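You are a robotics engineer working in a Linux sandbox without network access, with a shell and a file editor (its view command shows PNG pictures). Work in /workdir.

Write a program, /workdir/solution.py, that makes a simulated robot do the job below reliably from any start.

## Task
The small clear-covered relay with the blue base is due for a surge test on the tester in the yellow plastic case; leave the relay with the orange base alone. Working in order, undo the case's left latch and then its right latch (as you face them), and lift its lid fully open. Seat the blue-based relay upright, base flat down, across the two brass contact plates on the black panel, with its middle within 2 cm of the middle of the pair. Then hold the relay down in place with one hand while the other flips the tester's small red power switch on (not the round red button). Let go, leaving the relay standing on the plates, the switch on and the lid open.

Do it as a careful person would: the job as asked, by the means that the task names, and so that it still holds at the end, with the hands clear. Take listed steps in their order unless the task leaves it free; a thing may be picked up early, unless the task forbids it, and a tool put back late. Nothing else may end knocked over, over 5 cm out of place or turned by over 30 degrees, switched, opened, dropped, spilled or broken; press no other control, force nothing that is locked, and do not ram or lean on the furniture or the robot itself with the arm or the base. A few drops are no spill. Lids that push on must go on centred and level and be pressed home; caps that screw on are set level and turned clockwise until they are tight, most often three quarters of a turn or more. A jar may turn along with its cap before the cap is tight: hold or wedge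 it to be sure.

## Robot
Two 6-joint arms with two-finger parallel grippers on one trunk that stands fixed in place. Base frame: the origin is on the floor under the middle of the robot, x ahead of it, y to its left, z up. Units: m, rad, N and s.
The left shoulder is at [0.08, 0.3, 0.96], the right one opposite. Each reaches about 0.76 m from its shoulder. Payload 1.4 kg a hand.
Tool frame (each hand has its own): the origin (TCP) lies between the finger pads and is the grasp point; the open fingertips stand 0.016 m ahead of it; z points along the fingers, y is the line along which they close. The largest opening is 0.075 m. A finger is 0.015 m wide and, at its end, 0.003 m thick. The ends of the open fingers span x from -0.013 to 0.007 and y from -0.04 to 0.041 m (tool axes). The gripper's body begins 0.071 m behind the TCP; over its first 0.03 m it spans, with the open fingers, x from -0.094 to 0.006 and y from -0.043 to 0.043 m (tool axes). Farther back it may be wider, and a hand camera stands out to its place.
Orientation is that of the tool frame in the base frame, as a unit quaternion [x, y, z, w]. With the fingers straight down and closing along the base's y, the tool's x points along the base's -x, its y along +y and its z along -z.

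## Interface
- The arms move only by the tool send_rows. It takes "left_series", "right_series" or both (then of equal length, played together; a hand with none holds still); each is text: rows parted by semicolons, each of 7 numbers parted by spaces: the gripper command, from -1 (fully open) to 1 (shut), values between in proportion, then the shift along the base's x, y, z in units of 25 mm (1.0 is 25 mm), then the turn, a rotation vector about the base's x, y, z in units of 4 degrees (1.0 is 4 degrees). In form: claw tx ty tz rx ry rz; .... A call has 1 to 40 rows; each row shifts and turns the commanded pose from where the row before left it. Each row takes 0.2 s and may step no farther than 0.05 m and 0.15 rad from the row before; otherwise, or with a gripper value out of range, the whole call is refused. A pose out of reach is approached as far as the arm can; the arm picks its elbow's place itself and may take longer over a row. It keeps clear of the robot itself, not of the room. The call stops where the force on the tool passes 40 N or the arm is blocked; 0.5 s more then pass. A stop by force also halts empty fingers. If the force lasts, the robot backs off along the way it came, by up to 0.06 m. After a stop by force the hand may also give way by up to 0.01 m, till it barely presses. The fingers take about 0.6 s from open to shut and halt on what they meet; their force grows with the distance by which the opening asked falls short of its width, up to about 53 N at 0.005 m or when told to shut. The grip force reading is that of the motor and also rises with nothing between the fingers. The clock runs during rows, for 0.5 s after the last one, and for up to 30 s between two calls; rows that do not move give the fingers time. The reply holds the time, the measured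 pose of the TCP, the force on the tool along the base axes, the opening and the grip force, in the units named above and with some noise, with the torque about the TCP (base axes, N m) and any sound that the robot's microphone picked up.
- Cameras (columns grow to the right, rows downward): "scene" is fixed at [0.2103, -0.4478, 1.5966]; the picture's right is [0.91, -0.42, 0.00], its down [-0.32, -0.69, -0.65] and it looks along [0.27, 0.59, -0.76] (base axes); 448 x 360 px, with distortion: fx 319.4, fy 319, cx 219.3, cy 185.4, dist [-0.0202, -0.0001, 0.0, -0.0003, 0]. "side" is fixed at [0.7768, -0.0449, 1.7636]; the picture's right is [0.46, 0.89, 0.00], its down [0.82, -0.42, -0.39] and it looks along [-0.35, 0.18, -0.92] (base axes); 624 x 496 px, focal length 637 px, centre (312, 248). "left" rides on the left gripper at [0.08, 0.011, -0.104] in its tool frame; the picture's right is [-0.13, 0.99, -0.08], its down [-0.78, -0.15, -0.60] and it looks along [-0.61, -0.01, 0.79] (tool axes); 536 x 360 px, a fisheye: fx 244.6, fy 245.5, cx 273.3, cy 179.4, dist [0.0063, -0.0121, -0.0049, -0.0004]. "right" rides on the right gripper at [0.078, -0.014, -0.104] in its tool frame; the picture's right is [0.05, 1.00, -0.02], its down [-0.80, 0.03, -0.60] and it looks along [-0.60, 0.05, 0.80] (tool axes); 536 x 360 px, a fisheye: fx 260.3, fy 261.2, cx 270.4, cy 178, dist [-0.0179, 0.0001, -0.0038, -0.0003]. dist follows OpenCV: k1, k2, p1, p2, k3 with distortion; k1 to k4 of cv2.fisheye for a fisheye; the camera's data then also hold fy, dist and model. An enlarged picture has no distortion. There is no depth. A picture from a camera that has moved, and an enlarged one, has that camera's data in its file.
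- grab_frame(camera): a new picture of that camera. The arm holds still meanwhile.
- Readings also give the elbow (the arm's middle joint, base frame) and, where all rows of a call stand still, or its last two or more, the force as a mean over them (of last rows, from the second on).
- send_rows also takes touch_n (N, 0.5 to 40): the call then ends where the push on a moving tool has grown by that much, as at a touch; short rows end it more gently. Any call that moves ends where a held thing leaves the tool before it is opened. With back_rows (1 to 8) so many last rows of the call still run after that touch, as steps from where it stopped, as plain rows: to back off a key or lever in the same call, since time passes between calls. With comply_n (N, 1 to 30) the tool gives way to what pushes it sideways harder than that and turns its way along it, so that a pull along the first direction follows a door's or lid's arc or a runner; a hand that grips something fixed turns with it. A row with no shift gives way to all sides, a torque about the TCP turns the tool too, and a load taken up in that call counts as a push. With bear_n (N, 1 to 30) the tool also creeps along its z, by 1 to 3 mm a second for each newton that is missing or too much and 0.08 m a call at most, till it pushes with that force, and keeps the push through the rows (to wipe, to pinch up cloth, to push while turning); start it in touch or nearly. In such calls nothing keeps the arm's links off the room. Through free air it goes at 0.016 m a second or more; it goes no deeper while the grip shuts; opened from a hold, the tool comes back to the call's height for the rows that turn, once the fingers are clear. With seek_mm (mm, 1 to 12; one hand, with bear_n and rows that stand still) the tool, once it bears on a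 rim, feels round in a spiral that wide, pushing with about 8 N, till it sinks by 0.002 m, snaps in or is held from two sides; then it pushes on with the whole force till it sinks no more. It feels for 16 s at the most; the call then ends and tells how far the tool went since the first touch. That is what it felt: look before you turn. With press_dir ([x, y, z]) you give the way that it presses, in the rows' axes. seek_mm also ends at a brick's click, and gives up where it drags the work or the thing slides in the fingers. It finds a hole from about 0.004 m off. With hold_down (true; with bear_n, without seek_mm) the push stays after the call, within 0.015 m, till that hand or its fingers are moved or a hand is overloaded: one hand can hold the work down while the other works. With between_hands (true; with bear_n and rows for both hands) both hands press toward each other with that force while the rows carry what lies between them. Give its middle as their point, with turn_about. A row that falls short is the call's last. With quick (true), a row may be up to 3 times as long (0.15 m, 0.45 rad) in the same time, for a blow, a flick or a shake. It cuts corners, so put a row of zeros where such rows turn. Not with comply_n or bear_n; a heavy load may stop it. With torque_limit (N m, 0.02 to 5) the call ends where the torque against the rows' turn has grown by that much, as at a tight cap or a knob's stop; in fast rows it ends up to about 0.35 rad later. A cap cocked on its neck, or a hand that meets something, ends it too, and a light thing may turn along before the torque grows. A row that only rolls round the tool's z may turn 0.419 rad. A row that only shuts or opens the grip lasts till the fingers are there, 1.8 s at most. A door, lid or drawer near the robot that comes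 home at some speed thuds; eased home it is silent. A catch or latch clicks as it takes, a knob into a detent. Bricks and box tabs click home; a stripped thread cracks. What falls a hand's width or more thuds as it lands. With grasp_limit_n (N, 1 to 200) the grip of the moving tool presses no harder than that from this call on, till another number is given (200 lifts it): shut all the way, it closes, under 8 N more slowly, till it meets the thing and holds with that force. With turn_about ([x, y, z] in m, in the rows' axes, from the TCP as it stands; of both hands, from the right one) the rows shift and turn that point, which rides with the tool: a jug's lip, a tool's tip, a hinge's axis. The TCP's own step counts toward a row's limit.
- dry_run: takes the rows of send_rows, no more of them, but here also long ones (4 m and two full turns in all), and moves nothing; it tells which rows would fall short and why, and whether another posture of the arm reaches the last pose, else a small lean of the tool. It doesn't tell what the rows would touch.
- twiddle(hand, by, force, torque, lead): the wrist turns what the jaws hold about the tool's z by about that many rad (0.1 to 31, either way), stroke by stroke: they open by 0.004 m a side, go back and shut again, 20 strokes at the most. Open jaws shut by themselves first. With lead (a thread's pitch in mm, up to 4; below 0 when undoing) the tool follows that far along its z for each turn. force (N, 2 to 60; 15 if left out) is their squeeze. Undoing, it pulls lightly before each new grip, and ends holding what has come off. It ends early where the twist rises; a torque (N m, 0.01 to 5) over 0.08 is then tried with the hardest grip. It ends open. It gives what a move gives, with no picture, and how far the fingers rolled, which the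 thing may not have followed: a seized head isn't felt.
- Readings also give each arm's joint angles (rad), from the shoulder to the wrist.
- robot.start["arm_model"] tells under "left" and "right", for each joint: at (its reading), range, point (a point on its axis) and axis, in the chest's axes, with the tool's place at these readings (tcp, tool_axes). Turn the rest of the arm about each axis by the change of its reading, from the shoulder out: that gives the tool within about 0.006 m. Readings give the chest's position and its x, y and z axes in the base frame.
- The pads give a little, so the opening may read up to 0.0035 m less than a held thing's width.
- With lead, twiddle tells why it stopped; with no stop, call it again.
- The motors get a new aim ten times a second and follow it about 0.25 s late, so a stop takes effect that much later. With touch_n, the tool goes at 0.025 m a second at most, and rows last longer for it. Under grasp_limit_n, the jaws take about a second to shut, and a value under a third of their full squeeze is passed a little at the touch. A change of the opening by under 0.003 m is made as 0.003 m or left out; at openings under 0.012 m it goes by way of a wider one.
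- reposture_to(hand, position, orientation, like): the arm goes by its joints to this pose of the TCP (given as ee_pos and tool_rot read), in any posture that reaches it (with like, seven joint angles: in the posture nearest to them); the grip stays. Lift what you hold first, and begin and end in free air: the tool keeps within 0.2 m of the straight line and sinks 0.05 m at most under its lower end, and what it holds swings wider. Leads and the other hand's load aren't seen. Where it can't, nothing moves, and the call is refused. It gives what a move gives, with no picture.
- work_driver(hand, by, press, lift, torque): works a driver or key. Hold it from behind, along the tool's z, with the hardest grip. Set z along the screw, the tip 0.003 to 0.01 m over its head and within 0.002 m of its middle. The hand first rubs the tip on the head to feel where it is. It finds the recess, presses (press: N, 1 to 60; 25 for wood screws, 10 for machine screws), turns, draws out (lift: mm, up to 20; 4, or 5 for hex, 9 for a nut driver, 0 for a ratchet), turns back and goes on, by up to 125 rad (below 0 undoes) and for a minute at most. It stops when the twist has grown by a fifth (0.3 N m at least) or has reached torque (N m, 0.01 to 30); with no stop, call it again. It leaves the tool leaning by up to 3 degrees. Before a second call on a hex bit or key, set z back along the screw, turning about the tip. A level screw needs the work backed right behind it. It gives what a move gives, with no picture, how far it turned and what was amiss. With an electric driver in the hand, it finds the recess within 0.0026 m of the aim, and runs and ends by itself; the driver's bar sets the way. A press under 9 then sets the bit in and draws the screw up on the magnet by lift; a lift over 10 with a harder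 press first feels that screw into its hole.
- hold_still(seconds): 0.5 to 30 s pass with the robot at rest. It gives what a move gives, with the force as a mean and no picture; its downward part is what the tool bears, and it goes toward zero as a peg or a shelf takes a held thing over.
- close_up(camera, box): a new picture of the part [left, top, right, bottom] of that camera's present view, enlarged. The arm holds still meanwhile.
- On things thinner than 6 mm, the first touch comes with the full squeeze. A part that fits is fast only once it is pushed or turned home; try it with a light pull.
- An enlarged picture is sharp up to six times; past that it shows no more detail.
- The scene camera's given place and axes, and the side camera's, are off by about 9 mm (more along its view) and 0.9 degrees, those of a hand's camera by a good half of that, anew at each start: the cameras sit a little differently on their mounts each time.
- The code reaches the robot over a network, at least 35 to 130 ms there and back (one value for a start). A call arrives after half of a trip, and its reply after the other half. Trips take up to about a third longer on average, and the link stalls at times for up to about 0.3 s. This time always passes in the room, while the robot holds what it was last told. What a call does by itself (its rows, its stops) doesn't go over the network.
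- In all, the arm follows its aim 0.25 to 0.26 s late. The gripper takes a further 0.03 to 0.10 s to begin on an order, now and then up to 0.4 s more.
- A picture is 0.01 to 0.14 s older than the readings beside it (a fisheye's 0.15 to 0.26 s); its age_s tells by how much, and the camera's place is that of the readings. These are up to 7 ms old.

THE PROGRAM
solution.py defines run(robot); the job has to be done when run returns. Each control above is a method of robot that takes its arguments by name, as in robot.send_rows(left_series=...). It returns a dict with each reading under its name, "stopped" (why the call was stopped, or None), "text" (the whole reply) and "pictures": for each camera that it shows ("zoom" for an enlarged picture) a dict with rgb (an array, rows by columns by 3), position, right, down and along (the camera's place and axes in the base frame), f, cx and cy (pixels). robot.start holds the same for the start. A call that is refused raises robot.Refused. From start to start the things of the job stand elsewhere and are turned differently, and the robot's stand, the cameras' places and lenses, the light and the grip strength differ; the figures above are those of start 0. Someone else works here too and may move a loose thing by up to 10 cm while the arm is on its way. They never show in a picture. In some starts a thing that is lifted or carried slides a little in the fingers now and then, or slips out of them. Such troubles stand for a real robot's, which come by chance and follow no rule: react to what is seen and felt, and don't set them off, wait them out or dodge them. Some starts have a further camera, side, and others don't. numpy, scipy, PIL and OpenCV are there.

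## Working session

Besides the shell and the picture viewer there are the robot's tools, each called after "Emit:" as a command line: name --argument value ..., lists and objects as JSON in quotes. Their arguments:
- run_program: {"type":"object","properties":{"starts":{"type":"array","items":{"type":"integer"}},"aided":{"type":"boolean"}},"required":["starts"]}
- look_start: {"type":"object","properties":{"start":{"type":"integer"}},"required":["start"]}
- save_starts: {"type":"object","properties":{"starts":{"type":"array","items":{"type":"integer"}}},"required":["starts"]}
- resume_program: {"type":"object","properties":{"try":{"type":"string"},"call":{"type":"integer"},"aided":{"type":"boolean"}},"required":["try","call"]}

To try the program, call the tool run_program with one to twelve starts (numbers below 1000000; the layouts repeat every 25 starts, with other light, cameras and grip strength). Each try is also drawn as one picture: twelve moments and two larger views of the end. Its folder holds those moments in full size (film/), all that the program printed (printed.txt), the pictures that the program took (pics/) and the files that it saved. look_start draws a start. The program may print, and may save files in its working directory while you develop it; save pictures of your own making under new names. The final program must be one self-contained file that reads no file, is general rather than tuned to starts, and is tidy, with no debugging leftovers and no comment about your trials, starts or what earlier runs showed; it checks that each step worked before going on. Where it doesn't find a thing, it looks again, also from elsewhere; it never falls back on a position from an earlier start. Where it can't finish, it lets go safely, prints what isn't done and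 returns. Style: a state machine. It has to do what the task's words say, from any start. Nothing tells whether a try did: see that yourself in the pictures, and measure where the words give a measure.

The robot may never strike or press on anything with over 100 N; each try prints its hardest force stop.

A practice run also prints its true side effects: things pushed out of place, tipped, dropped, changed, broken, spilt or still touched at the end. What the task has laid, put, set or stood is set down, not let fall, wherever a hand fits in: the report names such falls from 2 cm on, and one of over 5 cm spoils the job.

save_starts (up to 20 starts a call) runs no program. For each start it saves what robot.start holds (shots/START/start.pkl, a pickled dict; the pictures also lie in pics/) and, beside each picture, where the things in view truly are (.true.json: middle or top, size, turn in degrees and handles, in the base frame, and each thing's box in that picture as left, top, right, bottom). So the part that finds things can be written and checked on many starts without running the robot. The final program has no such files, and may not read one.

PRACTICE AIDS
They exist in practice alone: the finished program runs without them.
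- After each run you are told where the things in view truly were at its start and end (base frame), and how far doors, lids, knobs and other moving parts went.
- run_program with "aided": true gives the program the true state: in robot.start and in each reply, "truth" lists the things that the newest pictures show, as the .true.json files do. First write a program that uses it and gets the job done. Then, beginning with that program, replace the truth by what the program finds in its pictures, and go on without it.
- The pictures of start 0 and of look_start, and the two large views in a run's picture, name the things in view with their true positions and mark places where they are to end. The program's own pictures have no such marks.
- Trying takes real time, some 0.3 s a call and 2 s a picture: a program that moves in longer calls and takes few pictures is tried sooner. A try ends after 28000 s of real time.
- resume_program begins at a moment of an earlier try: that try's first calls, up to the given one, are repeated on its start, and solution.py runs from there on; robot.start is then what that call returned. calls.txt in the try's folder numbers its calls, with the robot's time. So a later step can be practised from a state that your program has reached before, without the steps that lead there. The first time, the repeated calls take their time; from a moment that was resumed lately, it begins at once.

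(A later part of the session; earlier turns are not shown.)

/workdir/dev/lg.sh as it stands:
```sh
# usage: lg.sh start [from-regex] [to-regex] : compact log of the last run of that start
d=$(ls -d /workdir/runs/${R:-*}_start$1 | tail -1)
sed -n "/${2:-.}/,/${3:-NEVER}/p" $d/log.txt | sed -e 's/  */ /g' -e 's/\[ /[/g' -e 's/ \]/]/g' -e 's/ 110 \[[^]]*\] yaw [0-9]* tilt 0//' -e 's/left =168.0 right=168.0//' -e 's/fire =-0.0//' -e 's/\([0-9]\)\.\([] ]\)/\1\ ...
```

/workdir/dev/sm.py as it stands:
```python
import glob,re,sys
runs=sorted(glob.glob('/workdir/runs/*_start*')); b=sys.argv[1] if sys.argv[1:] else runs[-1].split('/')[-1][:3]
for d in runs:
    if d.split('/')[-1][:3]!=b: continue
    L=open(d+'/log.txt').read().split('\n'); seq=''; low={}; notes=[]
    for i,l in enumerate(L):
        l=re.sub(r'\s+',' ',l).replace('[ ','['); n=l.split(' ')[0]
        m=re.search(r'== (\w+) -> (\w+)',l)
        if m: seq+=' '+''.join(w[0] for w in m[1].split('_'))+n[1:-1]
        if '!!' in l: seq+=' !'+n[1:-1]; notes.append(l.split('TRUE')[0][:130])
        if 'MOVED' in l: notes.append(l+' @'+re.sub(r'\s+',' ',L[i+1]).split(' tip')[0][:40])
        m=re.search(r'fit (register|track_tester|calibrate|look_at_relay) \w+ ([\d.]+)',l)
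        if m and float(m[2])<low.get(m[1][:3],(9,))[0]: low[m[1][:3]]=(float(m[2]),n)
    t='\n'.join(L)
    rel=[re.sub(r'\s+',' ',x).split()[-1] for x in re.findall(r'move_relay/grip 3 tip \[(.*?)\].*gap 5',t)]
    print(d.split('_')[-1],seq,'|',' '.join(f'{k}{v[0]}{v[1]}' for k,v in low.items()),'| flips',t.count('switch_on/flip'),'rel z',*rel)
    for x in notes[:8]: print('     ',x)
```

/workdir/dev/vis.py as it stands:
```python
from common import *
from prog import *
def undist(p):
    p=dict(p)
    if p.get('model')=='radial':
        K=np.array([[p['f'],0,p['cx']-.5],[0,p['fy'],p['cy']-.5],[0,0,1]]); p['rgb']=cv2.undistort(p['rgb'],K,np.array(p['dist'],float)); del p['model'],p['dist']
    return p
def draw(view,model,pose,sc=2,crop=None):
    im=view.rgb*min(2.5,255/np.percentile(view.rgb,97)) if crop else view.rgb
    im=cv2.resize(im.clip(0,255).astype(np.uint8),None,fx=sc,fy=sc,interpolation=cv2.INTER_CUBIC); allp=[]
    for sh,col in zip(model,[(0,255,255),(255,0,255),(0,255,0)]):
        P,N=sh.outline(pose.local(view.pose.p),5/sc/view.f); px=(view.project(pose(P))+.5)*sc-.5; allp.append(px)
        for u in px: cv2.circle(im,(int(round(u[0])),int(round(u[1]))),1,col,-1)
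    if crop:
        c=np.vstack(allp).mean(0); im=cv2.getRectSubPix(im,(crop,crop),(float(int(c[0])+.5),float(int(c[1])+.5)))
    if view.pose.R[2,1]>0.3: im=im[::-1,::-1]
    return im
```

```bash
cd /workdir/dev; python3 sm.py 033 | cut -c1-260; R=033 sh lg.sh 138 'SEAT_RELAY -> SWITCH' | grep -v "settle\|corr\|fit look" | cut -c1-210 | head -190
```

```text
start131  S16 LL30 RL45 OL61 SR87 SO89 BN110 SO112 BN126 SO167 PB191 PB193 C198 | cal0.49[13] reg0.54[64] tra0.8[112] loo0.72[87] | flips 10 rel z 115.5
start132  S16 LL30 RL45 OL62 SR86 SO88 BN106 SO187 PB207 PB209 C214 | cal0.4[9] reg0.6[184] tra0.86[108] loo0.77[86] | flips 23 rel z 115.4
      [100] MOVED relay [69.2 8.7 112. ] tilt 0 @[100] r bring_near/slide_tester 12
      [202] MOVED relay [65.2 8.7 112. ] tilt 0 @[202] r put_back/slide_tester 13
start135  S17 LL31 RL33 MR60 RL75 OL92 SR93 BN107 SR139 SO174 PB189 PB191 C196 | cal0.46[9] reg0.38[111] tra0.86[18] loo0.58[112] | flips 3 rel z 29.1 123.3
      [102] MOVED relay [111.1 -220.4 29. ] tilt 0 @[102] r bring_near/slide_tester 15
start136  S16 LL31 RL47 OL68 !76 SR104 SO106 BN123 SO160 PB179 PB181 C186 | cal0.54[12] reg0.62[83] tra0.67[17] loo0.77[76] | flips 3 rel z 115.4
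      [73] MOVED relay [57. -184.6 28. ] tilt 0 @[73] r move_relay/reach 4
      [76] !! SETBACK the relay has moved 
      [118] MOVED relay [73.5 5.1 112. ] tilt 0 @[118] r bring_near/slide_tester 12
start137  S17 LL31 RL49 OL67 SR98 SO134 PB137 C142 | cal0.4[13] reg0.44[70] tra0.87[137] loo0.69[98] | flips 4 rel z 113.9
start138  S17 LL31 RL46 OL63 SR64 BN76 SR102 SO141 PB162 PB164 C169 SR175 BN188 SR190 MR203 MR217 MR233 MR247 MR261 MR275 !282 !294 !306 !314 | cal0.47[13] reg0.13[314] tra0.01[277] loo0.73[84] | flips 6 rel z 118.3
      [274] MOVED relay [70.5 1.6 125. ] tilt 6 @[274] l slide_tester/grip 3
      [275] MOVED relay [73.1 104.9 8. ] tilt 108 @[275] l slide_tester/nudge 6
      [276] MOVED relay [209.1 -512. 17. ] tilt 91 @[276] l travel/travel 19
      [282] !! SETBACK the tester isn't in sight 
      [294] !! SETBACK the tester isn't in sight 
      [306] !! SETBACK the tester isn't in sight 
      [314] !! SETBACK the left hand doesn't see the tester where it was 
start139  S17 LL31 RL45 OL62 SR87 SO89 BN106 SO146 PB164 PB166 C171 | cal0.35[9] reg0.62[65] tra0.87[18] loo0.63[66] | flips 2 rel z 119.1
      [155] MOVED relay [74.4 7. 113. ] tilt 0 @[155] r slide_tester/grip 3
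start141  S17 LL31 RL45 OL65 SR66 BN80 SR104 SO141 PB159 PB161 C166 | cal0.46[13] reg0.49[84] tra0.88[82] loo0.73[85] | flips 6 rel z 118.4
      [89] MOVED relay [109. -221.4 29. ] tilt 0 @[89] r move_relay/grip 3
start145  S16 LL31 RL46 OL63 SR93 SO95 BN114 SO153 PB172 PB174 C179 | cal0.52[9] reg0.59[118] tra0.56[116] loo0.79[93] | flips 5 rel z 115.3
      [65] MOVED relay [79.5 -266.7 29. ] tilt 0 @[65] r travel/travel 14
      [66] MOVED relay [91. -227. 29.] tilt 0 @[66] fit register right 0.75 moved [-0.9
      [67] MOVED relay [103.7 -184.6 29. ] tilt 0 @[67] fit spot right 0.01 moved [-24.5 4.
      [111] MOVED relay [69.6 3.5 113. ] tilt 0 @[111] r bring_near/slide_tester 11
start146  S19 LL34 RL48 OL67 SR94 SO96 BN117 SO200 PB222 PB224 C229 | cal0.55[9] reg0.63[70] tra0.85[119] loo0.66[71] | flips 22 rel z 114.
      [107] MOVED relay [71.9 -1.4 113. ] tilt 0 @[107] r bring_near/slide_tester 12
      [112] MOVED relay [69. 3.7 113. ] tilt 0 @[112] r bring_near/slide_tester 11
      [215] MOVED relay [65. 4.2 113. ] tilt 0 @[215] r put_back/slide_tester 13
[102] == SEAT_RELAY -> SWITCH_ON cpu 72 t 220 TRUE case [625.9 12.6 741] -64.6  lid=105.0 24 [70.4 -0 112] yaw 84 tilt 0 power=-18.0 
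[103] r travel/travel 13 tip [21.8 -384.3 332.5] h1 t25 y-88 F [0.3 2.3 2] gap 55.6 
[104] fit track_tester side 0.79 moved [0 -0 0] [0 0 -0]
[105] l travel/travel 11 tip [-102.6 -86.3 135.5] h-1 t50 y-90 F [2.9 1.7 1] gap 0.0 
[106] fit register left 0.66 moved [3.5 -6 2.2] [-0.4 -0.5 -0.3]
[107] fit find_lever left 0.70 moved [-2.3 4 -2.7] [0 0 0]
[107] fit find_lever left 0.75 moved [-0.8 4.1 -4.2] [0 0 0]
[108] r travel/travel 13 tip [71.4 -31.8 180.6] h6 t55 y-84 F [-0.7 -2.3 1.1] gap 0.0 
[109] fit register right 0.76 moved [1.3 1.3 -2.1] [-0.4 -0.8 0.3]
[110] fit spot right 0.74 moved [-0.4 -0.2 0.2] [0 -0 -0.2]
[110] relay [71.2 -0.3 113] h-111 t180 y83 TRUE case [625.9 12.6 741] -64.6  lid=105.0 24 [70.4 -0 112] yaw 84 tilt 0 power=-18.0 
[111] r hold_down/reach 3 tip [72.4 -3.1 176.9] h7 t56 y-84 F [-1.1 -10.2 -1.3] gap 0.0 
[113] r feel/nudge 1 tip [70.8 1 164.9] h7 t55 y-84 F [-0 -0.8 2] gap 0.0 
[114] r feel/nudge 1 tip [71 1.5 159.4] h6 t56 y-84 F [-0 0.4 2.2] gap 0.0 
[115] r feel/nudge 1 tip [70.8 0.5 154.8] h6 t56 y-84 F [0.1 1.2 0.6] gap 0.0 
[116] r feel/nudge 1 tip [70.3 0.1 151.1] h6 t56 y-84 F [1 1.8 1.4] gap 0.0 
[117] r feel/nudge 1 tip [70.5 0.6 149.6] h7 t56 y-83 F [0.9 0.3 2.9] gap 0.0 
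[118] r feel/nudge 1 tip [71.4 1 148.2] h6 t56 y-84 F [-0.6 -2.5 3] gap 0.0 
[119] r feel/nudge 1 tip [71.1 3 148.5] h6 t57 y-83 F [0.3 1.9 2.6] gap 0.0 
[120] r switch_on/hold_down 16 tip [71.5 3.4 144.7] h6 t56 y-83 F [-0.3 -5.2 7.9] gap 0.0 
[121] l flip/reach 4 tip [-101 -62.8 102.8] h1 t50 y-90 F [-6.4 -3 0.8] gap 0.0 
[124] l feel/nudge 1 tip [-101.8 -56.7 99.9] h0 t50 y-90 F [-2.4 -1.9 0.9] gap 0.0 
[125] l feel/nudge 1 tip [-102.8 -55.2 98.1] h0 t50 y-90 F [-4 -3.2 0.8] gap 0.0 
[126] l feel/nudge 1 tip [-101.5 -51.9 99.6] h0 t50 y-90 F [-5.6 -3.6 -0.3] gap 0.0 
[127] l feel/nudge 1 tip [-99.3 -49.4 99.1] h-0 t50 y-90 F [-7.1 -5.4 0.2] gap 0.0 
[128] l feel/nudge 1 tip [-99.2 -48.8 97.8] h-0 t50 y-90 F [-4.8 -3.6 0.3] gap 0.0 
[129] l feel/nudge 1 tip [-99.1 -48.3 97.2] h-0 t49 y-91 F [-3.2 -2.9 -1] gap 0.0 
[130] l switch_on/flip 1 tip [-101.1 -47.3 96.7] h-0 t49 y-91 F [-1.3 -3.8 1.8] gap 0.0 
[131] l switch_on/flip 1 tip [-101.7 -46.5 96.1] h-0 t49 y-91 F [-3.4 -7.4 0.7] gap 0.0 
[132] l switch_on/flip 1 tip [-102.8 -45.7 95.7] h0 t49 y-91 F [-8 -9 -0.6] gap 0.0 
[133] l switch_on/flip 1 tip [-103.9 -44.2 94.8] h0 t49 y-91 F [4.8 -7.7 -0.8] gap 0.0 
[134] l switch_on/flip 1 tip [-109 -38.1 94.9] h2 t49 y-90 F [-8.6 -10.1 -0.8] gap 0.0 
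[135] l switch_on/flip 1 tip [-109.5 -22.2 107.9] h2 t53 y-87 F [-1.8 -7.9 0.1] gap 0.0 click 
[136] l flip/relax 4 tip [-107.8 -23.4 108.6] h2 t53 y-87 F [4.1 1.6 0.9] gap 0.0 
[137] l <module>/switch_on 7 tip [-105.6 -86.7 124.6] h1 t50 y-91 F [-1.8 1.1 -1.6] gap 0.0 
[138] fit register left 0.61 moved [2.1 4.1 -0.3] [0.6 0.7 -1.6]
[139] fit find_lever left 0.41 moved [1.1 -0 -1] [0 0 0]
[139] fit find_lever left 0.64 moved [1 0.1 0.7] [0 0 0]
[140] r switch_on/relax 8 tip [70.7 5.7 148.9] h6 t58 y-83 F [-0.5 -3.8 0] gap 0.0 
[141] r <module>/switch_on 4 tip [68.8 -28.6 166.1] h6 t55 y-84 F [0.9 7.1 -0.2] gap 0.0 
[141] == SWITCH_ON -> PUT_BACK cpu 85 t 279 TRUE case [631.5 15.6 741] -66.3  lid=105.0 24 [70.6 0.1 112] yaw 83 tilt 0 power=18.0 
[142] l travel/travel 12 tip [-297.8 -222 331] h-53 t25 y-143 F [1.2 0.4 -1.6] gap 0.0 
[143] r travel/travel 13 tip [20.2 -384.3 332.4] h3 t25 y-87 F [1 0.4 -1] gap 0.0 
[144] fit track_tester side 0.78 moved [6 3.2 0] [0 0 -1.7]
[145] r travel/travel 15 tip [-0.4 -184.5 111.7] h0 t41 y-0 F [0.8 0.5 2.9] gap 34.0 
[146] fit register right 0.80 moved [3.3 5.4 3.1] [0.8 -0.8 -0.2]
[147] r slide_tester/reach 5 tip [-1.2 -160.6 71.7] h-1 t40 y-0 F [0.8 -5 1.4] gap 34.0 
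[151] r slide_tester/nudge 3 tip [-0.6 -142.9 49.7] h-0 t39 y-0 F [0.9 -4.4 1.6] gap 34.0 
[152] r slide_tester/grip 3 tip [-1.2 -139 52.9] h-0 t40 y-0 F [0.5 -4.9 1.8] gap 15.8 
[153] r put_back/slide_tester 23 tip [4 -130.9 52.5] h-0 t39 y-0 F [-0.3 -12.1 9.1] gap 15.8 
[154] r put_back/slide_tester 9 tip [6.3 -124.7 52.8] h-0 t39 y0 F [-2.3 -14 5.8] gap 15.8 
[155] r put_back/slide_tester 5 tip [7.4 -122.3 52.9] h-0 t39 y0 F [-0.6 -14 5] gap 15.8 
[156] r put_back/slide_tester 4 tip [7.7 -121.5 53.3] h-0 t40 y0 F [-1.7 -13.6 4.3] gap 15.8 
[157] r put_back/slide_tester 4 tip [7.7 -121.3 53.4] h-0 t40 y0 F [-2.1 -10.8 5.6] gap 15.8 
[158] r put_back/slide_tester 4 tip [7.8 -121.2 53.6] h-0 t40 y0 F [-1.7 -13.7 4.1] gap 15.8 
[159] r put_back/slide_tester 4 tip [8.6 -118.9 53.8] h-1 t40 y0 F [-1.9 -12.6 4.7] gap 15.8 
[160] r slide_tester/relax 5 tip [6.1 -120.1 53.1] h-0 t40 y0 F [-0.6 2.7 2] gap 15.8 
[161] r slide_tester/grip 3 tip [6 -119.7 53.5] h-0 t40 y0 F [0.3 2.9 0.4] gap 33.8 
[162] r slide_tester/nudge 6 tip [7.6 -163 106] h-0 t40 y0 F [-0.2 3 -3.2] gap 33.8 
[162] == PUT_BACK -> PUT_BACK cpu 89 t 318 TRUE case [650.4 19.6 741] -65.2  lid=105.0 24 [70.1 0.1 112] yaw 83 tilt 0 power=18.0 
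[163] r travel/travel 15 tip [27.9 -409.3 328.8] h3 t24 y-86 F [-0.7 -2.3 -5] gap 33.8 
[164] fit track_tester side 0.79 moved [-1.7 2.7 0] [0 0 1.2]
[164] == PUT_BACK -> CHECK cpu 89 t 322 TRUE case [650.4 19.6 741] -65.2  lid=105.0 24 [70.1 0.1 112] yaw 83 tilt 0 power=18.0 
[165] fit track_tester side 0.79 moved [-1.7 2.7 0] [0 0 1.2]
[166] r travel/travel 11 tip [63.1 -136.1 130] h-3 t30 y-92 F [-0.4 -5.7 -1] gap 74.7 
[167] fit register right 0.76 moved [-5.5 1.6 -0.2] [1 1 1.3]
[168] find_relay right blue 0.36 [98.8 198.6 27.3] h-90 t180 y100
[168] find_relay right blue 0.00 [69.5 -5.1 102.5] h-90 t180 y89
[168] find_relay right blue 0.31 [93 130.2 11.9] h-187 t90 y-7
[168] find_relay right blue 0.21 [68.9 -30.6 89.5] h-1 t90 y179
[169] r travel/travel 11 tip [28.3 -406.9 331.9] h3 t25 y-86 F [1 2.4 1.4] gap 74.7 
[169] == CHECK -> SEAT_RELAY cpu 98 t 338 TRUE case [650.4 19.6 741] -65.2  lid=105.0 24 [70.1 0.1 112] yaw 83 tilt 0 power=18.0 
[170] fit track_tester side 0.79 moved [-1.7 2.7 0] [0 0 1.2]
[171] r travel/travel 8 tip [63.6 -392.6 133.1] h-7 t10 y-94 F [-1.3 1.2 2.3] gap 74.7 
[172] fit register right 0.40 moved [15.9 3.4 -23.4] [-1.6 5.1 -0.2]
[172] fit register right 0.43 moved [16.1 3.2 -24.1] [-1.7 5.6 -0.2]
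[172] find_relay right blue 0.28 [82.6 239.6 28] h-90 t180 y110
[172] find_relay right blue 0.31 [70.8 -12 110.8] h-90 t180 y84
[172] find_relay right blue 0.18 [53.9 191.1 12] h42 t90 y-138
[172] find_relay right blue 0.09 [56.1 -116.1 95.9] h-186 t90 y-6
[173] r travel/travel 9 tip [10.6 -154 148.7] h3 t30 y-87 F [1 -5.2 -1.2] gap 74.7 
[174] fit register right 0.81 moved [-0.5 3.8 0.9] [0.3 0 0.7]
[174] find_relay right blue 0.43 [93.4 181.1 28.2] h-90 t180 y85
[174] find_relay right blue 0.24 [70.2 0.5 111.5] h-90 t180 y84
[174] find_relay right blue 0.28 [89.5 151.3 15.5] h-4 t90 y176
[174] find_relay right blue 0.18 [64.2 -47.5 97.6] h-5 t90 y175
[175] r travel/travel 11 tip [28.1 -408 331.8] h3 t25 y-86 F [0.9 2.2 1.2] gap 74.7 
[175] == SEAT_RELAY -> BRING_NEAR cpu 123 t 370 TRUE case [650.4 19.6 741] -65.2  lid=105.0 24 [70.1 0.1 112] yaw 83 tilt 0 power=18.0 
[176] fit track_tester side 0.79 moved [-1.7 2.7 0] [0 0 1.2]
[177] r travel/travel 15 tip [-0.9 -184.3 111.2] h-0 t41 y-0 F [0.9 -0.7 1.5] gap 34.0 
[178] fit register right 0.82 moved [2.4 6.4 8.5] [1.9 -1.8 0.6]
[179] r slide_tester/reach 4 tip [-1.6 -159.8 72.3] h-1 t40 y-0 F [0.1 -5 2.1] gap 34.0 
[181] r slide_tester/nudge 3 tip [-0.4 -138.6 53.4] h-1 t40 y-0 F [0.6 -6.2 2.3] gap 34.0 
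[182] r slide_tester/grip 3 tip [-0.5 -138.6 53.3] h-0 t40 y-0 F [-0.7 -4 2] gap 15.8 
[183] r bring_near/slide_tester 15 tip [-2.7 -154.5 50.9] h1 t41 y1 F [-0 10.1 -0.1] gap 15.8 
[184] r bring_near/slide_tester 4 tip [-1.7 -172.2 50.5] h1 t40 y1 F [0.2 12.5 -0.4] gap 15.8 
[185] r bring_near/slide_tester 1 tip [-1 -178.8 50.4] h1 t41 y1 F [0.3 7.6 1.5] gap 15.8 
[186] r slide_tester/relax 6 tip [0.2 -175.7 53.3] h1 t41 y1 F [-0.1 4.4 0.1] gap 15.8 
[187] r slide_tester/grip 3 tip [0.1 -178 51.5] h1 t41 y1 F [-0.5 1.2 0.9] gap 33.8 
[188] r slide_tester/nudge 6 tip [-0.2 -223.5 103.2] h1 t41 y1 F [-0.1 3.7 -2] gap 33.8 
[188] == BRING_NEAR -> SEAT_RELAY cpu 127 t 393 TRUE case [618 3.4 741] -64.5  lid=105.0 24 [69.2 0.3 112] yaw 84 tilt 0 power=18.0 
[189] r travel/travel 15 tip [26.2 -373.5 327.6] h3 t24 y-85 F [0.4 0.1 -2.5] gap 33.8 
[190] fit track_tester side 0.79 moved [-0.7 2.5 0] [0 0 1.9]
[190] == SEAT_RELAY -> MAKE_ROOM cpu 127 t 397 TRUE case [618 3.4 741] -64.5  lid=105.0 24 [69.2 0.3 112] yaw 84 tilt 0 power=18.0 
[191] fit track_tester side 0.79 moved [-0 0 0] [0 0 0]
[192] r travel/travel 15 tip [0.2 -184.6 111.5] h-0 t41 y-1 F [0 0.3 1.8] gap 33.8 
[193] fit register right 0.78 moved [1.8 -2.7 0.7] [-0.2 -0.2 -1.5]
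[194] r slide_tester/reach 4 tip [0 -160 71.8] h-0 t40 y0 F [1.6 -4.2 1.6] gap 33.8 
[196] r slide_tester/nudge 3 tip [-1.9 -140.1 53.1] h-0 t40 y-0 F [1 -4.4 2.2] gap 33.8 
[197] r slide_tester/grip 3 tip [-2 -139.7 53.5] h-0 t40 y0 F [-0.8 -2.3 1.5] gap 15.8 
[198] r make_room/slide_tester 7 tip [-8.9 -126.9 53.7] h-0 t40 y-0 F [2 -7 3.1] gap 15.8 
[199] r make_room/slide_tester 3 tip [-12.9 -112.2 53.5] h-0 t40 y-1 F [2.6 -11.3 3.8] gap 15.8 
[200] r make_room/slide_tester 3 tip [-16.2 -99.8 54.3] h-0 t40 y-1 F [1.3 -4.9 4.9] gap 15.8 
[201] r slide_tester/relax 3 tip [-14.8 -101.1 54.1] h-1 t40 y-1 F [0.7 0.2 1.7] gap 15.8 
[202] r slide_tester/grip 3 tip [-14 -100.9 53.8] h-1 t40 y-1 F [0 2.8 -0.1] gap 33.8 
[203] r slide_tester/nudge 6 tip [-16.3 -144.6 105.2] h0 t40 y-0 F [-0.8 5.1 -1.5] gap 33.8 
[203] == MAKE_ROOM -> MAKE_ROOM cpu 131 t 418 TRUE case [649.6 25.4 741] -66.2  lid=105.0 24 [69.5 0.4 112] yaw 83 tilt 0 power=18.0 
[204] r travel/travel 15 tip [28.8 -412.5 327] h2 t24 y-87 F [-1.1 1.3 -0.7] gap 33.8 
[205] fit track_tester side 0.80 moved [2.8 -6.2 0] [0 0 -1.7]
[206] r travel/travel 16 tip [4.3 -184.4 112.4] h4 t41 y4 F [0.8 -0.8 2.3] gap 33.8 
[207] fit register right 0.81 moved [0.7 0.1 0.1] [-0.1 -0.2 0.3]
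[208] r slide_tester/reach 4 tip [0.2 -160.6 72.8] h4 t40 y4 F [-0.1 -3.6 2.8] gap 33.8 
[210] r slide_tester/nudge 3 tip [0.2 -139.5 53.6] h5 t40 y5 F [0.1 -4.8 1.1] gap 33.8 
[211] r slide_tester/grip 3 tip [-0.5 -138.3 53.2] h5 t40 y3 F [-0.6 -2.7 1.9] gap 15.9 
[212] r make_room/slide_tester 7 tip [-6.7 -128.1 52.6] h5 t39 y2 F [3.9 -16.9 6.8] gap 15.8 
[213] r make_room/slide_tester 3 tip [-11 -112.7 53.3] h5 t40 y2 F [3.1 -10.9 3.8] gap 15.8 
[214] r make_room/slide_tester 3 tip [-14.4 -98.4 53.4] h5 t40 y2 F [3.8 -14.5 5.7] gap 15.8 
[215] r slide_tester/relax 3 tip [-13 -99.3 53.5] h5 t40 y1 F [0.9 -1.5 0.9] gap 15.8 
[216] r slide_tester/grip 3 tip [-13 -99.3 53.4] h5 t40 y2 F [-0.5 1.6 0.9] gap 33.8 
[217] r slide_tester/nudge 6 tip [-10.4 -143.2 103.5] h5 t40 y2 F [-1.2 5.8 -0.5] gap 33.8 
[217] == MAKE_ROOM -> MAKE_ROOM cpu 135 t 443 TRUE case [681.9 49.1 741] -67.1  lid=105.0 24 [69.6 0.1 112] yaw 83 tilt 0 power=18.0 
[218] r travel/travel 15 tip [48 -450.1 328.6] h3 t24 y-85 F [-0.1 -0.3 -3.3] gap 33.8 
[219] fit track_tester side 0.87 moved [2.1 -3.9 0] [0 0 -0.9]
[220] r travel/travel 15 tip [-0.7 -185.2 112.8] h0 t41 y-0 F [0.9 -1 1.8] gap 33.8 
[221] fit register right 0.80 moved [-0.3 -0.3 -0.2] [0.2 0.3 -0.2]
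[222] r slide_tester/reach 4 tip [0.1 -160.1 72.4] h-0 t40 y-0 F [1.7 -7.4 2.1] gap 33.8 
[226] r slide_tester/nudge 3 tip [0.7 -141.9 50.7] h-0 t40 y0 F [0.9 -5.3 2.5] gap 33.8 
[227] r slide_tester/grip 3 tip [-0.1 -138.5 52.3] h-0 t40 y-0 F [1 -4.7 1] gap 15.8 
[228] r make_room/slide_tester 7 tip [-7.5 -126.2 52.7] h0 t39 y-0 F [0.3 -5 3.2] gap 15.8 
[229] r make_room/slide_tester 3 tip [-11.6 -112.3 52.6] h-0 t39 y-1 F [3.6 -12.8 3.8] gap 15.8 
[230] r make_room/slide_tester 3 tip [-15.8 -98.2 52.9] h0 t40 y-1 F [3.1 -13.1 3.8] gap 15.8 
[231] r slide_tester/relax 3 tip [-14.8 -98.9 53.9] h-0 t40 y-1 F [-3.1 10.4 -0.7] gap 15.8 
[232] r slide_tester/grip 3 tip [-14.4 -99.6 52.5] h-0 t40 y-1 F [-1.1 3.4 -0.3] gap 33.8 
[233] r slide_tester/nudge 6 tip [-15.5 -143.9 102.2] h-0 t40 y-1 F [-1.9 7.2 -2.5] gap 33.8 
[233] == MAKE_ROOM -> MAKE_ROOM cpu 138 t 469 TRUE case [715.5 71.5 741] -69.0  lid=105.0 24 [69 -0.3 112] yaw 84 tilt 0 power=18.0 
[234] r travel/travel 15 tip [64.8 -487.1 332.8] h4 t25 y-85 F [-0.7 -0 -2.3] gap 33.8 
[235] fit track_tester side 0.88 moved [2.6 -6.8 0] [0 0 -1.9]
[236] r travel/travel 15 tip [-3.1 -197.3 97.6] h-5 t60 y-5 F [0.4 0.9 1.8] gap 33.8 
[237] fit register right 0.68 moved [0.7 -2.5 0.3] [-0.3 0.1 -0.5]
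[238] r slide_tester/reach 4 tip [-2.4 -160.9 74.1] h-5 t61 y-5 F [2.4 -5.5 1.7] gap 33.8 
[240] r slide_tester/nudge 3 tip [0.5 -136.1 57.6] h-5 t61 y-5 F [1.7 -6.3 2.5] gap 33.8 
[241] r slide_tester/grip 3 tip [0.4 -137 56.2] h-5 t60 y-4 F [0.8 -4.7 2.1] gap 15.8 
[242] r make_room/slide_tester 6 tip [-8.4 -124.1 55.6] h-5 t59 y-4 F [5.7 -15 7.6] gap 15.8 
[243] r make_room/slide_tester 3 tip [-12.2 -109.5 56.3] h-5 t59 y-4 F [4.3 -13 4.6] gap 15.8 
[244] r make_room/slide_tester 3 tip [-15.1 -96.7 56.3] h-5 t60 y-5 F [2.7 -13 3.2] gap 15.8 
[245] r slide_tester/relax 2 tip [-13.6 -96.9 57.6] h-6 t60 y-5 F [-3.8 7.5 -1.8] gap 15.8 
[246] r slide_tester/grip 3 tip [-14.7 -97.3 56.9] h-6 t60 y-5 F [0.5 0.5 0] gap 33.8 
[247] r slide_tester/nudge 6 tip [-16.5 -159.6 83.8] h-6 t59 y-5 F [-3.4 7.4 -3.2] gap 33.8 
[247] == MAKE_ROOM -> MAKE_ROOM cpu 141 t 492 TRUE case [748.7 92.5 741] -71.7  lid=105.0 24 [69.8 -0.7 112] yaw 84 tilt 0 power=18.0 
[248] r travel/travel 15 tip [87.6 -528.2 329.1] h6 t24 y-83 F [-1.3 1.7 0.1] gap 33.8 
[249] fit track_tester side 0.87 moved [1.1 -6.7 0] [0 0 -2.7]
[250] r travel/travel 18 tip [-4.1 -198.9 94.4] h-4 t65 y176 F [0.3 -1.7 2.9] gap 33.8 
[251] fit register right 0.63 moved [-3.2 5.8 1.9] [1.1 -0.4 1.4]
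[252] r slide_tester/reach 4 tip [-1.3 -160.1 72] h-5 t65 y175 F [1.6 -6.3 2] gap 33.8 
[254] r slide_tester/nudge 3 tip [0.4 -136.4 59.8] h-5 t65 y175 F [0.7 -5.7 3.2] gap 33.8 
[255] r slide_tester/grip 3 tip [0.5 -136.9 57.9] h-5 t65 y176 F [1.2 -6.1 3] gap 15.8 
[256] r make_room/slide_tester 3 tip [-5.5 -123.7 57.6] h-5 t65 y176 F [3.5 -11.6 5.7] gap 15.8 
[257] r make_room/slide_tester 3 tip [-10.1 -110.3 57.6] h-5 t64 y176 F [4.6 -17.5 7] gap 15.8 
[258] r make_room/slide_tester 3 tip [-14 -96 57.9] h-5 t65 y176 F [3.5 -16.2 5.2] gap 15.8 
[259] r slide_tester/relax 1 tip [-13.5 -95.9 58.9] h-5 t64 y176 F [-1.2 0.7 1] gap 15.8 
[260] r slide_tester/grip 3 tip [-13.9 -96.6 58.1] h-5 t64 y176 F [-0.7 3.4 -0.3] gap 33.8 
[261] r slide_tester/nudge 6 tip [-17 -161.7 78.6] h-5 t63 y176 F [-1.3 6.1 -3.4] gap 33.8 
[261] == MAKE_ROOM -> MAKE_ROOM cpu 145 t 516 TRUE case [784.2 112.3 741] -74.3  lid=105.0 24 [69.6 -1.2 112] yaw 83 tilt 0 power=18.0 
[262] r travel/travel 18 tip [118.5 -562.4 328.5] h8 t24 y-81 F [-1 -0.5 -2.6] gap 33.8 
[263] fit track_tester side 0.87 moved [1.4 -6.7 0] [0 0 -2.7]
[264] l travel/travel 21 tip [-3.8 -194.3 98] h-5 t60 y-5 F [-0.8 0.3 2.1] gap 34.0 
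[265] fit register left 0.68 moved [-8.4 -10.5 -1.9] [-1.8 0.4 -0.4]
[266] l slide_tester/reach 4 tip [-0 -158.4 74.1] h-5 t60 y-5 F [-6.7 -6.3 3.1] gap 34.0 
[268] l slide_tester/nudge 3 tip [1.6 -135.7 57.9] h-5 t60 y-5 F [-3.6 -5.2 3] gap 34.0 
[269] l slide_tester/grip 3 tip [1.6 -136.2 57] h-5 t60 y-4 F [-2.8 -5 2] gap 15.8 
[270] l make_room/slide_tester 9 tip [-5.8 -123.9 55.4] h-5 t59 y-4 F [-3.5 -12.7 4.4] gap 15.8 
[271] l make_room/slide_tester 3 tip [-12 -109.4 55.4] h-5 t59 y-5 F [-2.2 -11.6 5] gap 15.8 
[272] l make_room/slide_tester 3 tip [-14.4 -96 55.1] h-5 t59 y-5 F [-2.4 -12 5.2] gap 15.8 
[273] l slide_tester/relax 4 tip [-11.2 -97.5 56.6] h-6 t59 y-5 F [-0.5 -1.7 2.3] gap 15.8 
[274] MOVED relay [70.5 1.6 125] tilt 6
[274] l slide_tester/grip 3 tip [-10.9 -92.8 63.2] h-6 t61 y-5 F [1.2 1.6 -0.6] gap 33.9 
[275] MOVED relay [73.1 104.9 8] tilt 108
[275] l slide_tester/nudge 6 tip [-19.4 -155 85.7] h-5 t59 y-5 F [3.6 5.9 -4.1] gap 33.8 thud, thud, thud 
[275] == MAKE_ROOM -> MAKE_ROOM cpu 148 t 542 TRUE case [1344.1 -7 199] 126.4 left =166.5 right=161.4 lid=88.2 24 [73.1 104.9 8] yaw 7 tilt 108 power=18.0 
[276] MOVED relay [209.1 -512 17] tilt 91
```

View /workdir/runs/033_start138/film.png

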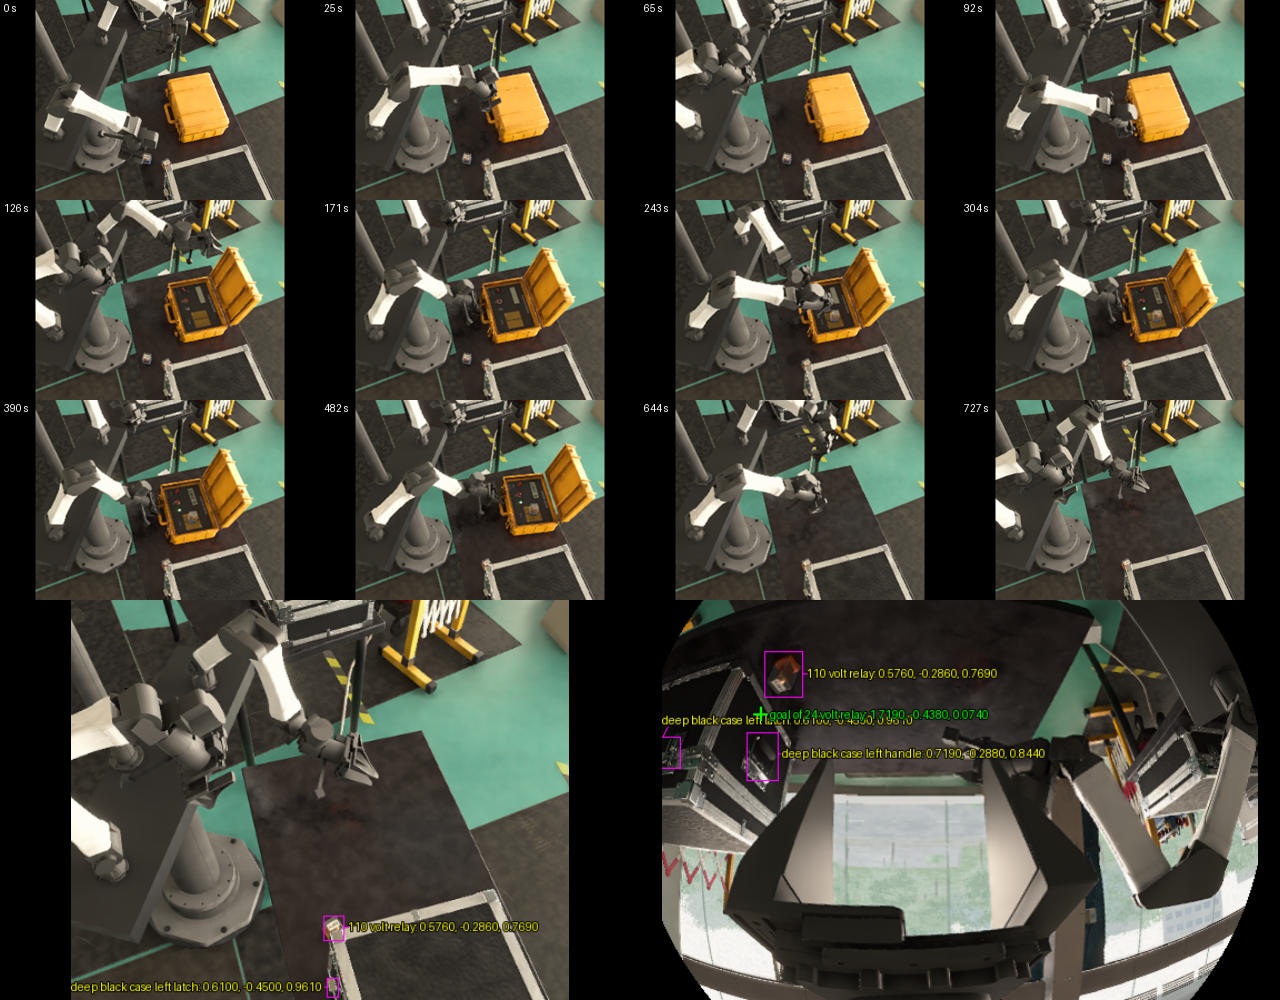

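```bash
cd /workdir/dev; R=033 python3 sv.py 138 3 1.0 168 172 174 2>&1 | tail -3; R=033 sh lg.sh 132 'BRING_NEAR -> SWITCH' 'SWITCH_ON ->' | grep -v "settle\|corr\|fit look" | cut -c1-150 | sed -n '16,100p'
```

```text
[120] r feel/nudge 1 tip [67.8 12.3 148.8] h9 t20 y-83 F [-0.3 0.5 2.1] gap 0.0 
[121] r feel/nudge 1 tip [67.4 12.1 146.2] h9 t21 y-83 F [0.6 0.3 1.7] gap 0.0 
[122] r feel/nudge 1 tip [67.8 12.5 144.5] h9 t21 y-83 F [0.2 2 3.8] gap 0.0 
[123] r feel/nudge 1 tip [67.4 12.5 144.4] h9 t21 y-83 F [-0.6 4.3 6.1] gap 0.0 
[124] r switch_on/hold_down 6 tip [68.2 12.3 143.5] h7 t21 y-83 F [-0.6 1 10.5] gap 0.0 
[125] l flip/reach 9 tip [-101.8 -63 101.7] h-15 t70 y-105 F [-4.8 -9.1 2.1] gap 0.0 
[129] l feel/nudge 1 tip [-99.6 -58 96.7] h-15 t70 y-105 F [-3.6 -7.2 1.3] gap 0.0 
[130] l feel/nudge 1 tip [-98.7 -53.7 98.8] h-15 t71 y-104 F [-4.1 -7.1 1.3] gap 0.0 
[131] l feel/nudge 1 tip [-99.1 -51.2 97.7] h-15 t71 y-104 F [-7 -13.7 2.3] gap 0.0 
[132] l feel/nudge 1 tip [-98 -48.7 97.7] h-15 t71 y-105 F [-6.1 -9.9 2] gap 0.0 
[133] l feel/nudge 1 tip [-97.7 -47.7 94.9] h-15 t70 y-105 F [-4.8 -10.2 1.6] gap 0.0 
[134] l feel/nudge 1 tip [-97.8 -47 92.9] h-15 t69 y-105 F [-6.6 -13.7 1.8] gap 0.0 
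[135] l switch_on/flip 1 tip [-99.8 -45.8 90.7] h-15 t69 y-105 F [-4.4 -11.8 0.1] gap 0.0 
[136] l switch_on/flip 1 tip [-101.2 -45.1 90.8] h-15 t69 y-105 F [-3.6 -8.9 1.9] gap 0.0 
[137] l switch_on/flip 1 tip [-102.4 -44.2 90.7] h-15 t69 y-106 F [0.3 -6.8 -0.1] gap 0.0 
[138] l switch_on/flip 1 tip [-102.9 -43.9 90.5] h-15 t69 y-105 F [-2.3 -12.2 0] gap 0.0 
[139] l switch_on/flip 1 tip [-103.7 -43.6 90.5] h-15 t69 y-106 F [-5.6 -20.3 2.2] gap 0.0 
[140] l switch_on/flip 1 tip [-111.1 -39.4 91.2] h-14 t70 y-105 F [0.7 -4.7 -1] gap 0.0 
[141] l switch_on/flip 1 tip [-136.8 -7.6 134.3] h-9 t78 y-97 F [-2 -2.8 -1] gap 0.0 
[142] l flip/relax 1 tip [-136.3 -7.4 134.7] h-9 t78 y-96 F [-2.3 -5.4 0.8] gap 0.0 
[143] l <module>/switch_on 11 tip [-141.6 -123.8 138.7] h-19 t50 y-110 F [5 9.9 -0.6] gap 0.0 
[144] fit register left 0.62 moved [0.8 -2.7 7.9] [-0.5 -0.2 -1.2]
[145] fit find_lever left 0.64 moved [-0.2 0.1 -3.8] [0 0 0]
[145] fit find_lever left 0.36 moved [-1.5 -1.1 -6] [0 0 0]
[146] l flip/reach 8 tip [-95.9 -62.3 104.8] h-15 t70 y-104 F [-4.8 -7.7 1.6] gap 0.0 
[148] l feel/nudge 1 tip [-91.9 -54.1 106.4] h-15 t71 y-104 F [0.7 3.6 -0.4] gap 0.0 
[149] l feel/nudge 1 tip [-92.9 -53.3 102.2] h-15 t71 y-104 F [-6.7 -11.4 1.9] gap 0.0 
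[150] l feel/nudge 1 tip [-93.1 -49 103.7] h-15 t71 y-104 F [-4.3 -10.6 1] gap 0.0 
[151] l feel/nudge 1 tip [-92.7 -46.7 102.9] h-15 t71 y-104 F [-6.1 -12.8 2.8] gap 0.0 
[152] l feel/nudge 1 tip [-92 -44.3 103] h-15 t71 y-104 F [-5 -9.1 1.1] gap 0.0 
[153] l feel/nudge 1 tip [-91.3 -42.3 103] h-16 t71 y-104 F [-3.1 -8.6 0] gap 0.0 
[154] l feel/nudge 1 tip [-90.2 -39.9 103] h-16 t71 y-104 F [-2.7 -9.3 1.1] gap 0.0 
[155] l switch_on/flip 1 tip [-90.8 -39.5 103.2] h-16 t71 y-104 F [-2 -9.2 1.7] gap 0.0 
[156] l switch_on/flip 1 tip [-90.6 -38 103.7] h-16 t71 y-104 F [-2.5 -12.3 1] gap 0.0 
[157] l switch_on/flip 1 tip [-91.1 -37.3 104.1] h-16 t72 y-104 F [-1.1 -8.7 1.8] gap 0.0 
[158] l switch_on/flip 1 tip [-91.3 -36.6 104.6] h-16 t72 y-103 F [-1 -8.8 1.3] gap 0.0 
[159] l switch_on/flip 1 tip [-91.5 -35.7 105.4] h-16 t72 y-104 F [0.6 -6.4 0] gap 0.0 
[160] l switch_on/flip 1 tip [-91.9 -35 106] h-16 t72 y-104 F [1.1 -8.8 0] gap 0.0 
[161] l switch_on/flip 1 tip [-92.5 -32.6 107] h-16 t73 y-102 F [2.1 -9.4 -1] gap 0.0 
[162] l flip/relax 6 tip [-87.6 -35.5 106.4] h-17 t73 y-102 F [3.6 5 0.2] gap 0.0 
[163] l <module>/switch_on 11 tip [-136.3 -127.5 135.2] h-20 t49 y-110 F [-0.7 -2.1 -1.6] gap 0.0 
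[164] fit register left 0.62 moved [4.7 3.9 0.3] [0.2 0 0.4]
[165] fit find_lever left 0.63 moved [-0.6 -0.8 -1.1] [0 0 0]
[165] fit find_lever left 0.40 moved [-1.6 -2 -3.3] [0 0 0]
[166] l flip/reach 8 tip [-96.6 -62.2 103.3] h-15 t70 y-105 F [-6.4 -10 2.2] gap 0.0 
[168] l feel/nudge 1 tip [-93.8 -55.1 103.2] h-15 t71 y-104 F [-7 -11.1 1.9] gap 0.0 
[169] l feel/nudge 1 tip [-94.9 -52.1 101.7] h-15 t71 y-104 F [-4.8 -10.3 1.6] gap 0.0 
[170] l feel/nudge 1 tip [-93.7 -49.2 102] h-15 t71 y-104 F [-4.1 -8.5 1.7] gap 0.0 
[171] l feel/nudge 1 tip [-90.9 -48.7 102.5] h-16 t71 y-104 F [-3.6 -8.4 2.9] gap 0.0 
[172] l feel/nudge 1 tip [-89.7 -47.2 100.6] h-16 t71 y-104 F [-4.7 -13.9 3.1] gap 0.0 
[173] l switch_on/flip 1 tip [-90 -46.2 101.6] h-16 t71 y-104 F [-1.4 -7.5 1.8] gap 0.0 
[174] l switch_on/flip 1 tip [-90.2 -45.7 101.7] h-16 t71 y-104 F [-3.5 -10.9 2.4] gap 0.0 
[175] l switch_on/flip 1 tip [-90.5 -44.5 101.8] h-16 t71 y-104 F [-5.5 -16 1.2] gap 0.0 
[176] l switch_on/flip 1 tip [-90.7 -43.3 102.6] h-16 t72 y-104 F [-3.3 -14.1 2.4] gap 0.0 
[177] l switch_on/flip 1 tip [-90.8 -42.1 103.4] h-16 t72 y-104 F [-2.6 -15.6 2.4] gap 0.0 
[178] l switch_on/flip 1 tip [-91 -40.9 104.1] h-16 t72 y-103 F [-1.5 -13.1 0.4] gap 0.0 
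[179] l switch_on/flip 1 tip [-91.5 -39.9 105] h-16 t73 y-103 F [-1.2 -16.3 2.3] gap 0.0 
[180] l switch_on/flip 1 tip [-91.5 -36.7 107.4] h-16 t74 y-102 F [0.4 -11.7 -0.1] gap 0.0 
[181] l switch_on/flip 1 tip [-136.6 -5.8 136.7] h-9 t80 y-93 F [1.9 5.8 -2.5] gap 0.0 click 
[182] l flip/relax 2 tip [-138.1 -4.4 139.3] h-8 t81 y-91 F [0.7 3.2 -0.6] gap 0.0 
[183] l <module>/switch_on 11 tip [-140.3 -124.2 137.5] h-19 t49 y-109 F [-1.2 -2.7 -2.2] gap 0.0 
[184] fit register left 0.60 moved [-4.3 -2 0.7] [0.1 0.1 -0.7]
[185] fit find_lever left 0.27 moved [1.4 0.8 1.8] [0 0 0]
[185] fit find_lever left 0.63 moved [0.1 -1.1 -0.4] [0 0 0]
[186] r switch_on/relax 4 tip [67.3 14.8 144.8] h7 t22 y-83 F [-0.2 5.8 1.7] gap 0.0 
[187] r <module>/switch_on 4 tip [74.5 -24.5 165.1] h7 t20 y-83 F [-1.2 -3.2 -1.1] gap 0.0 
[187] == SWITCH_ON -> PUT_BACK cpu 97 t 342 TRUE case [502.6 -378.1 757] -117.4  lid=105.0 24 [68.5 11.1 112] yaw 75 tilt 0 power=18.0 
```

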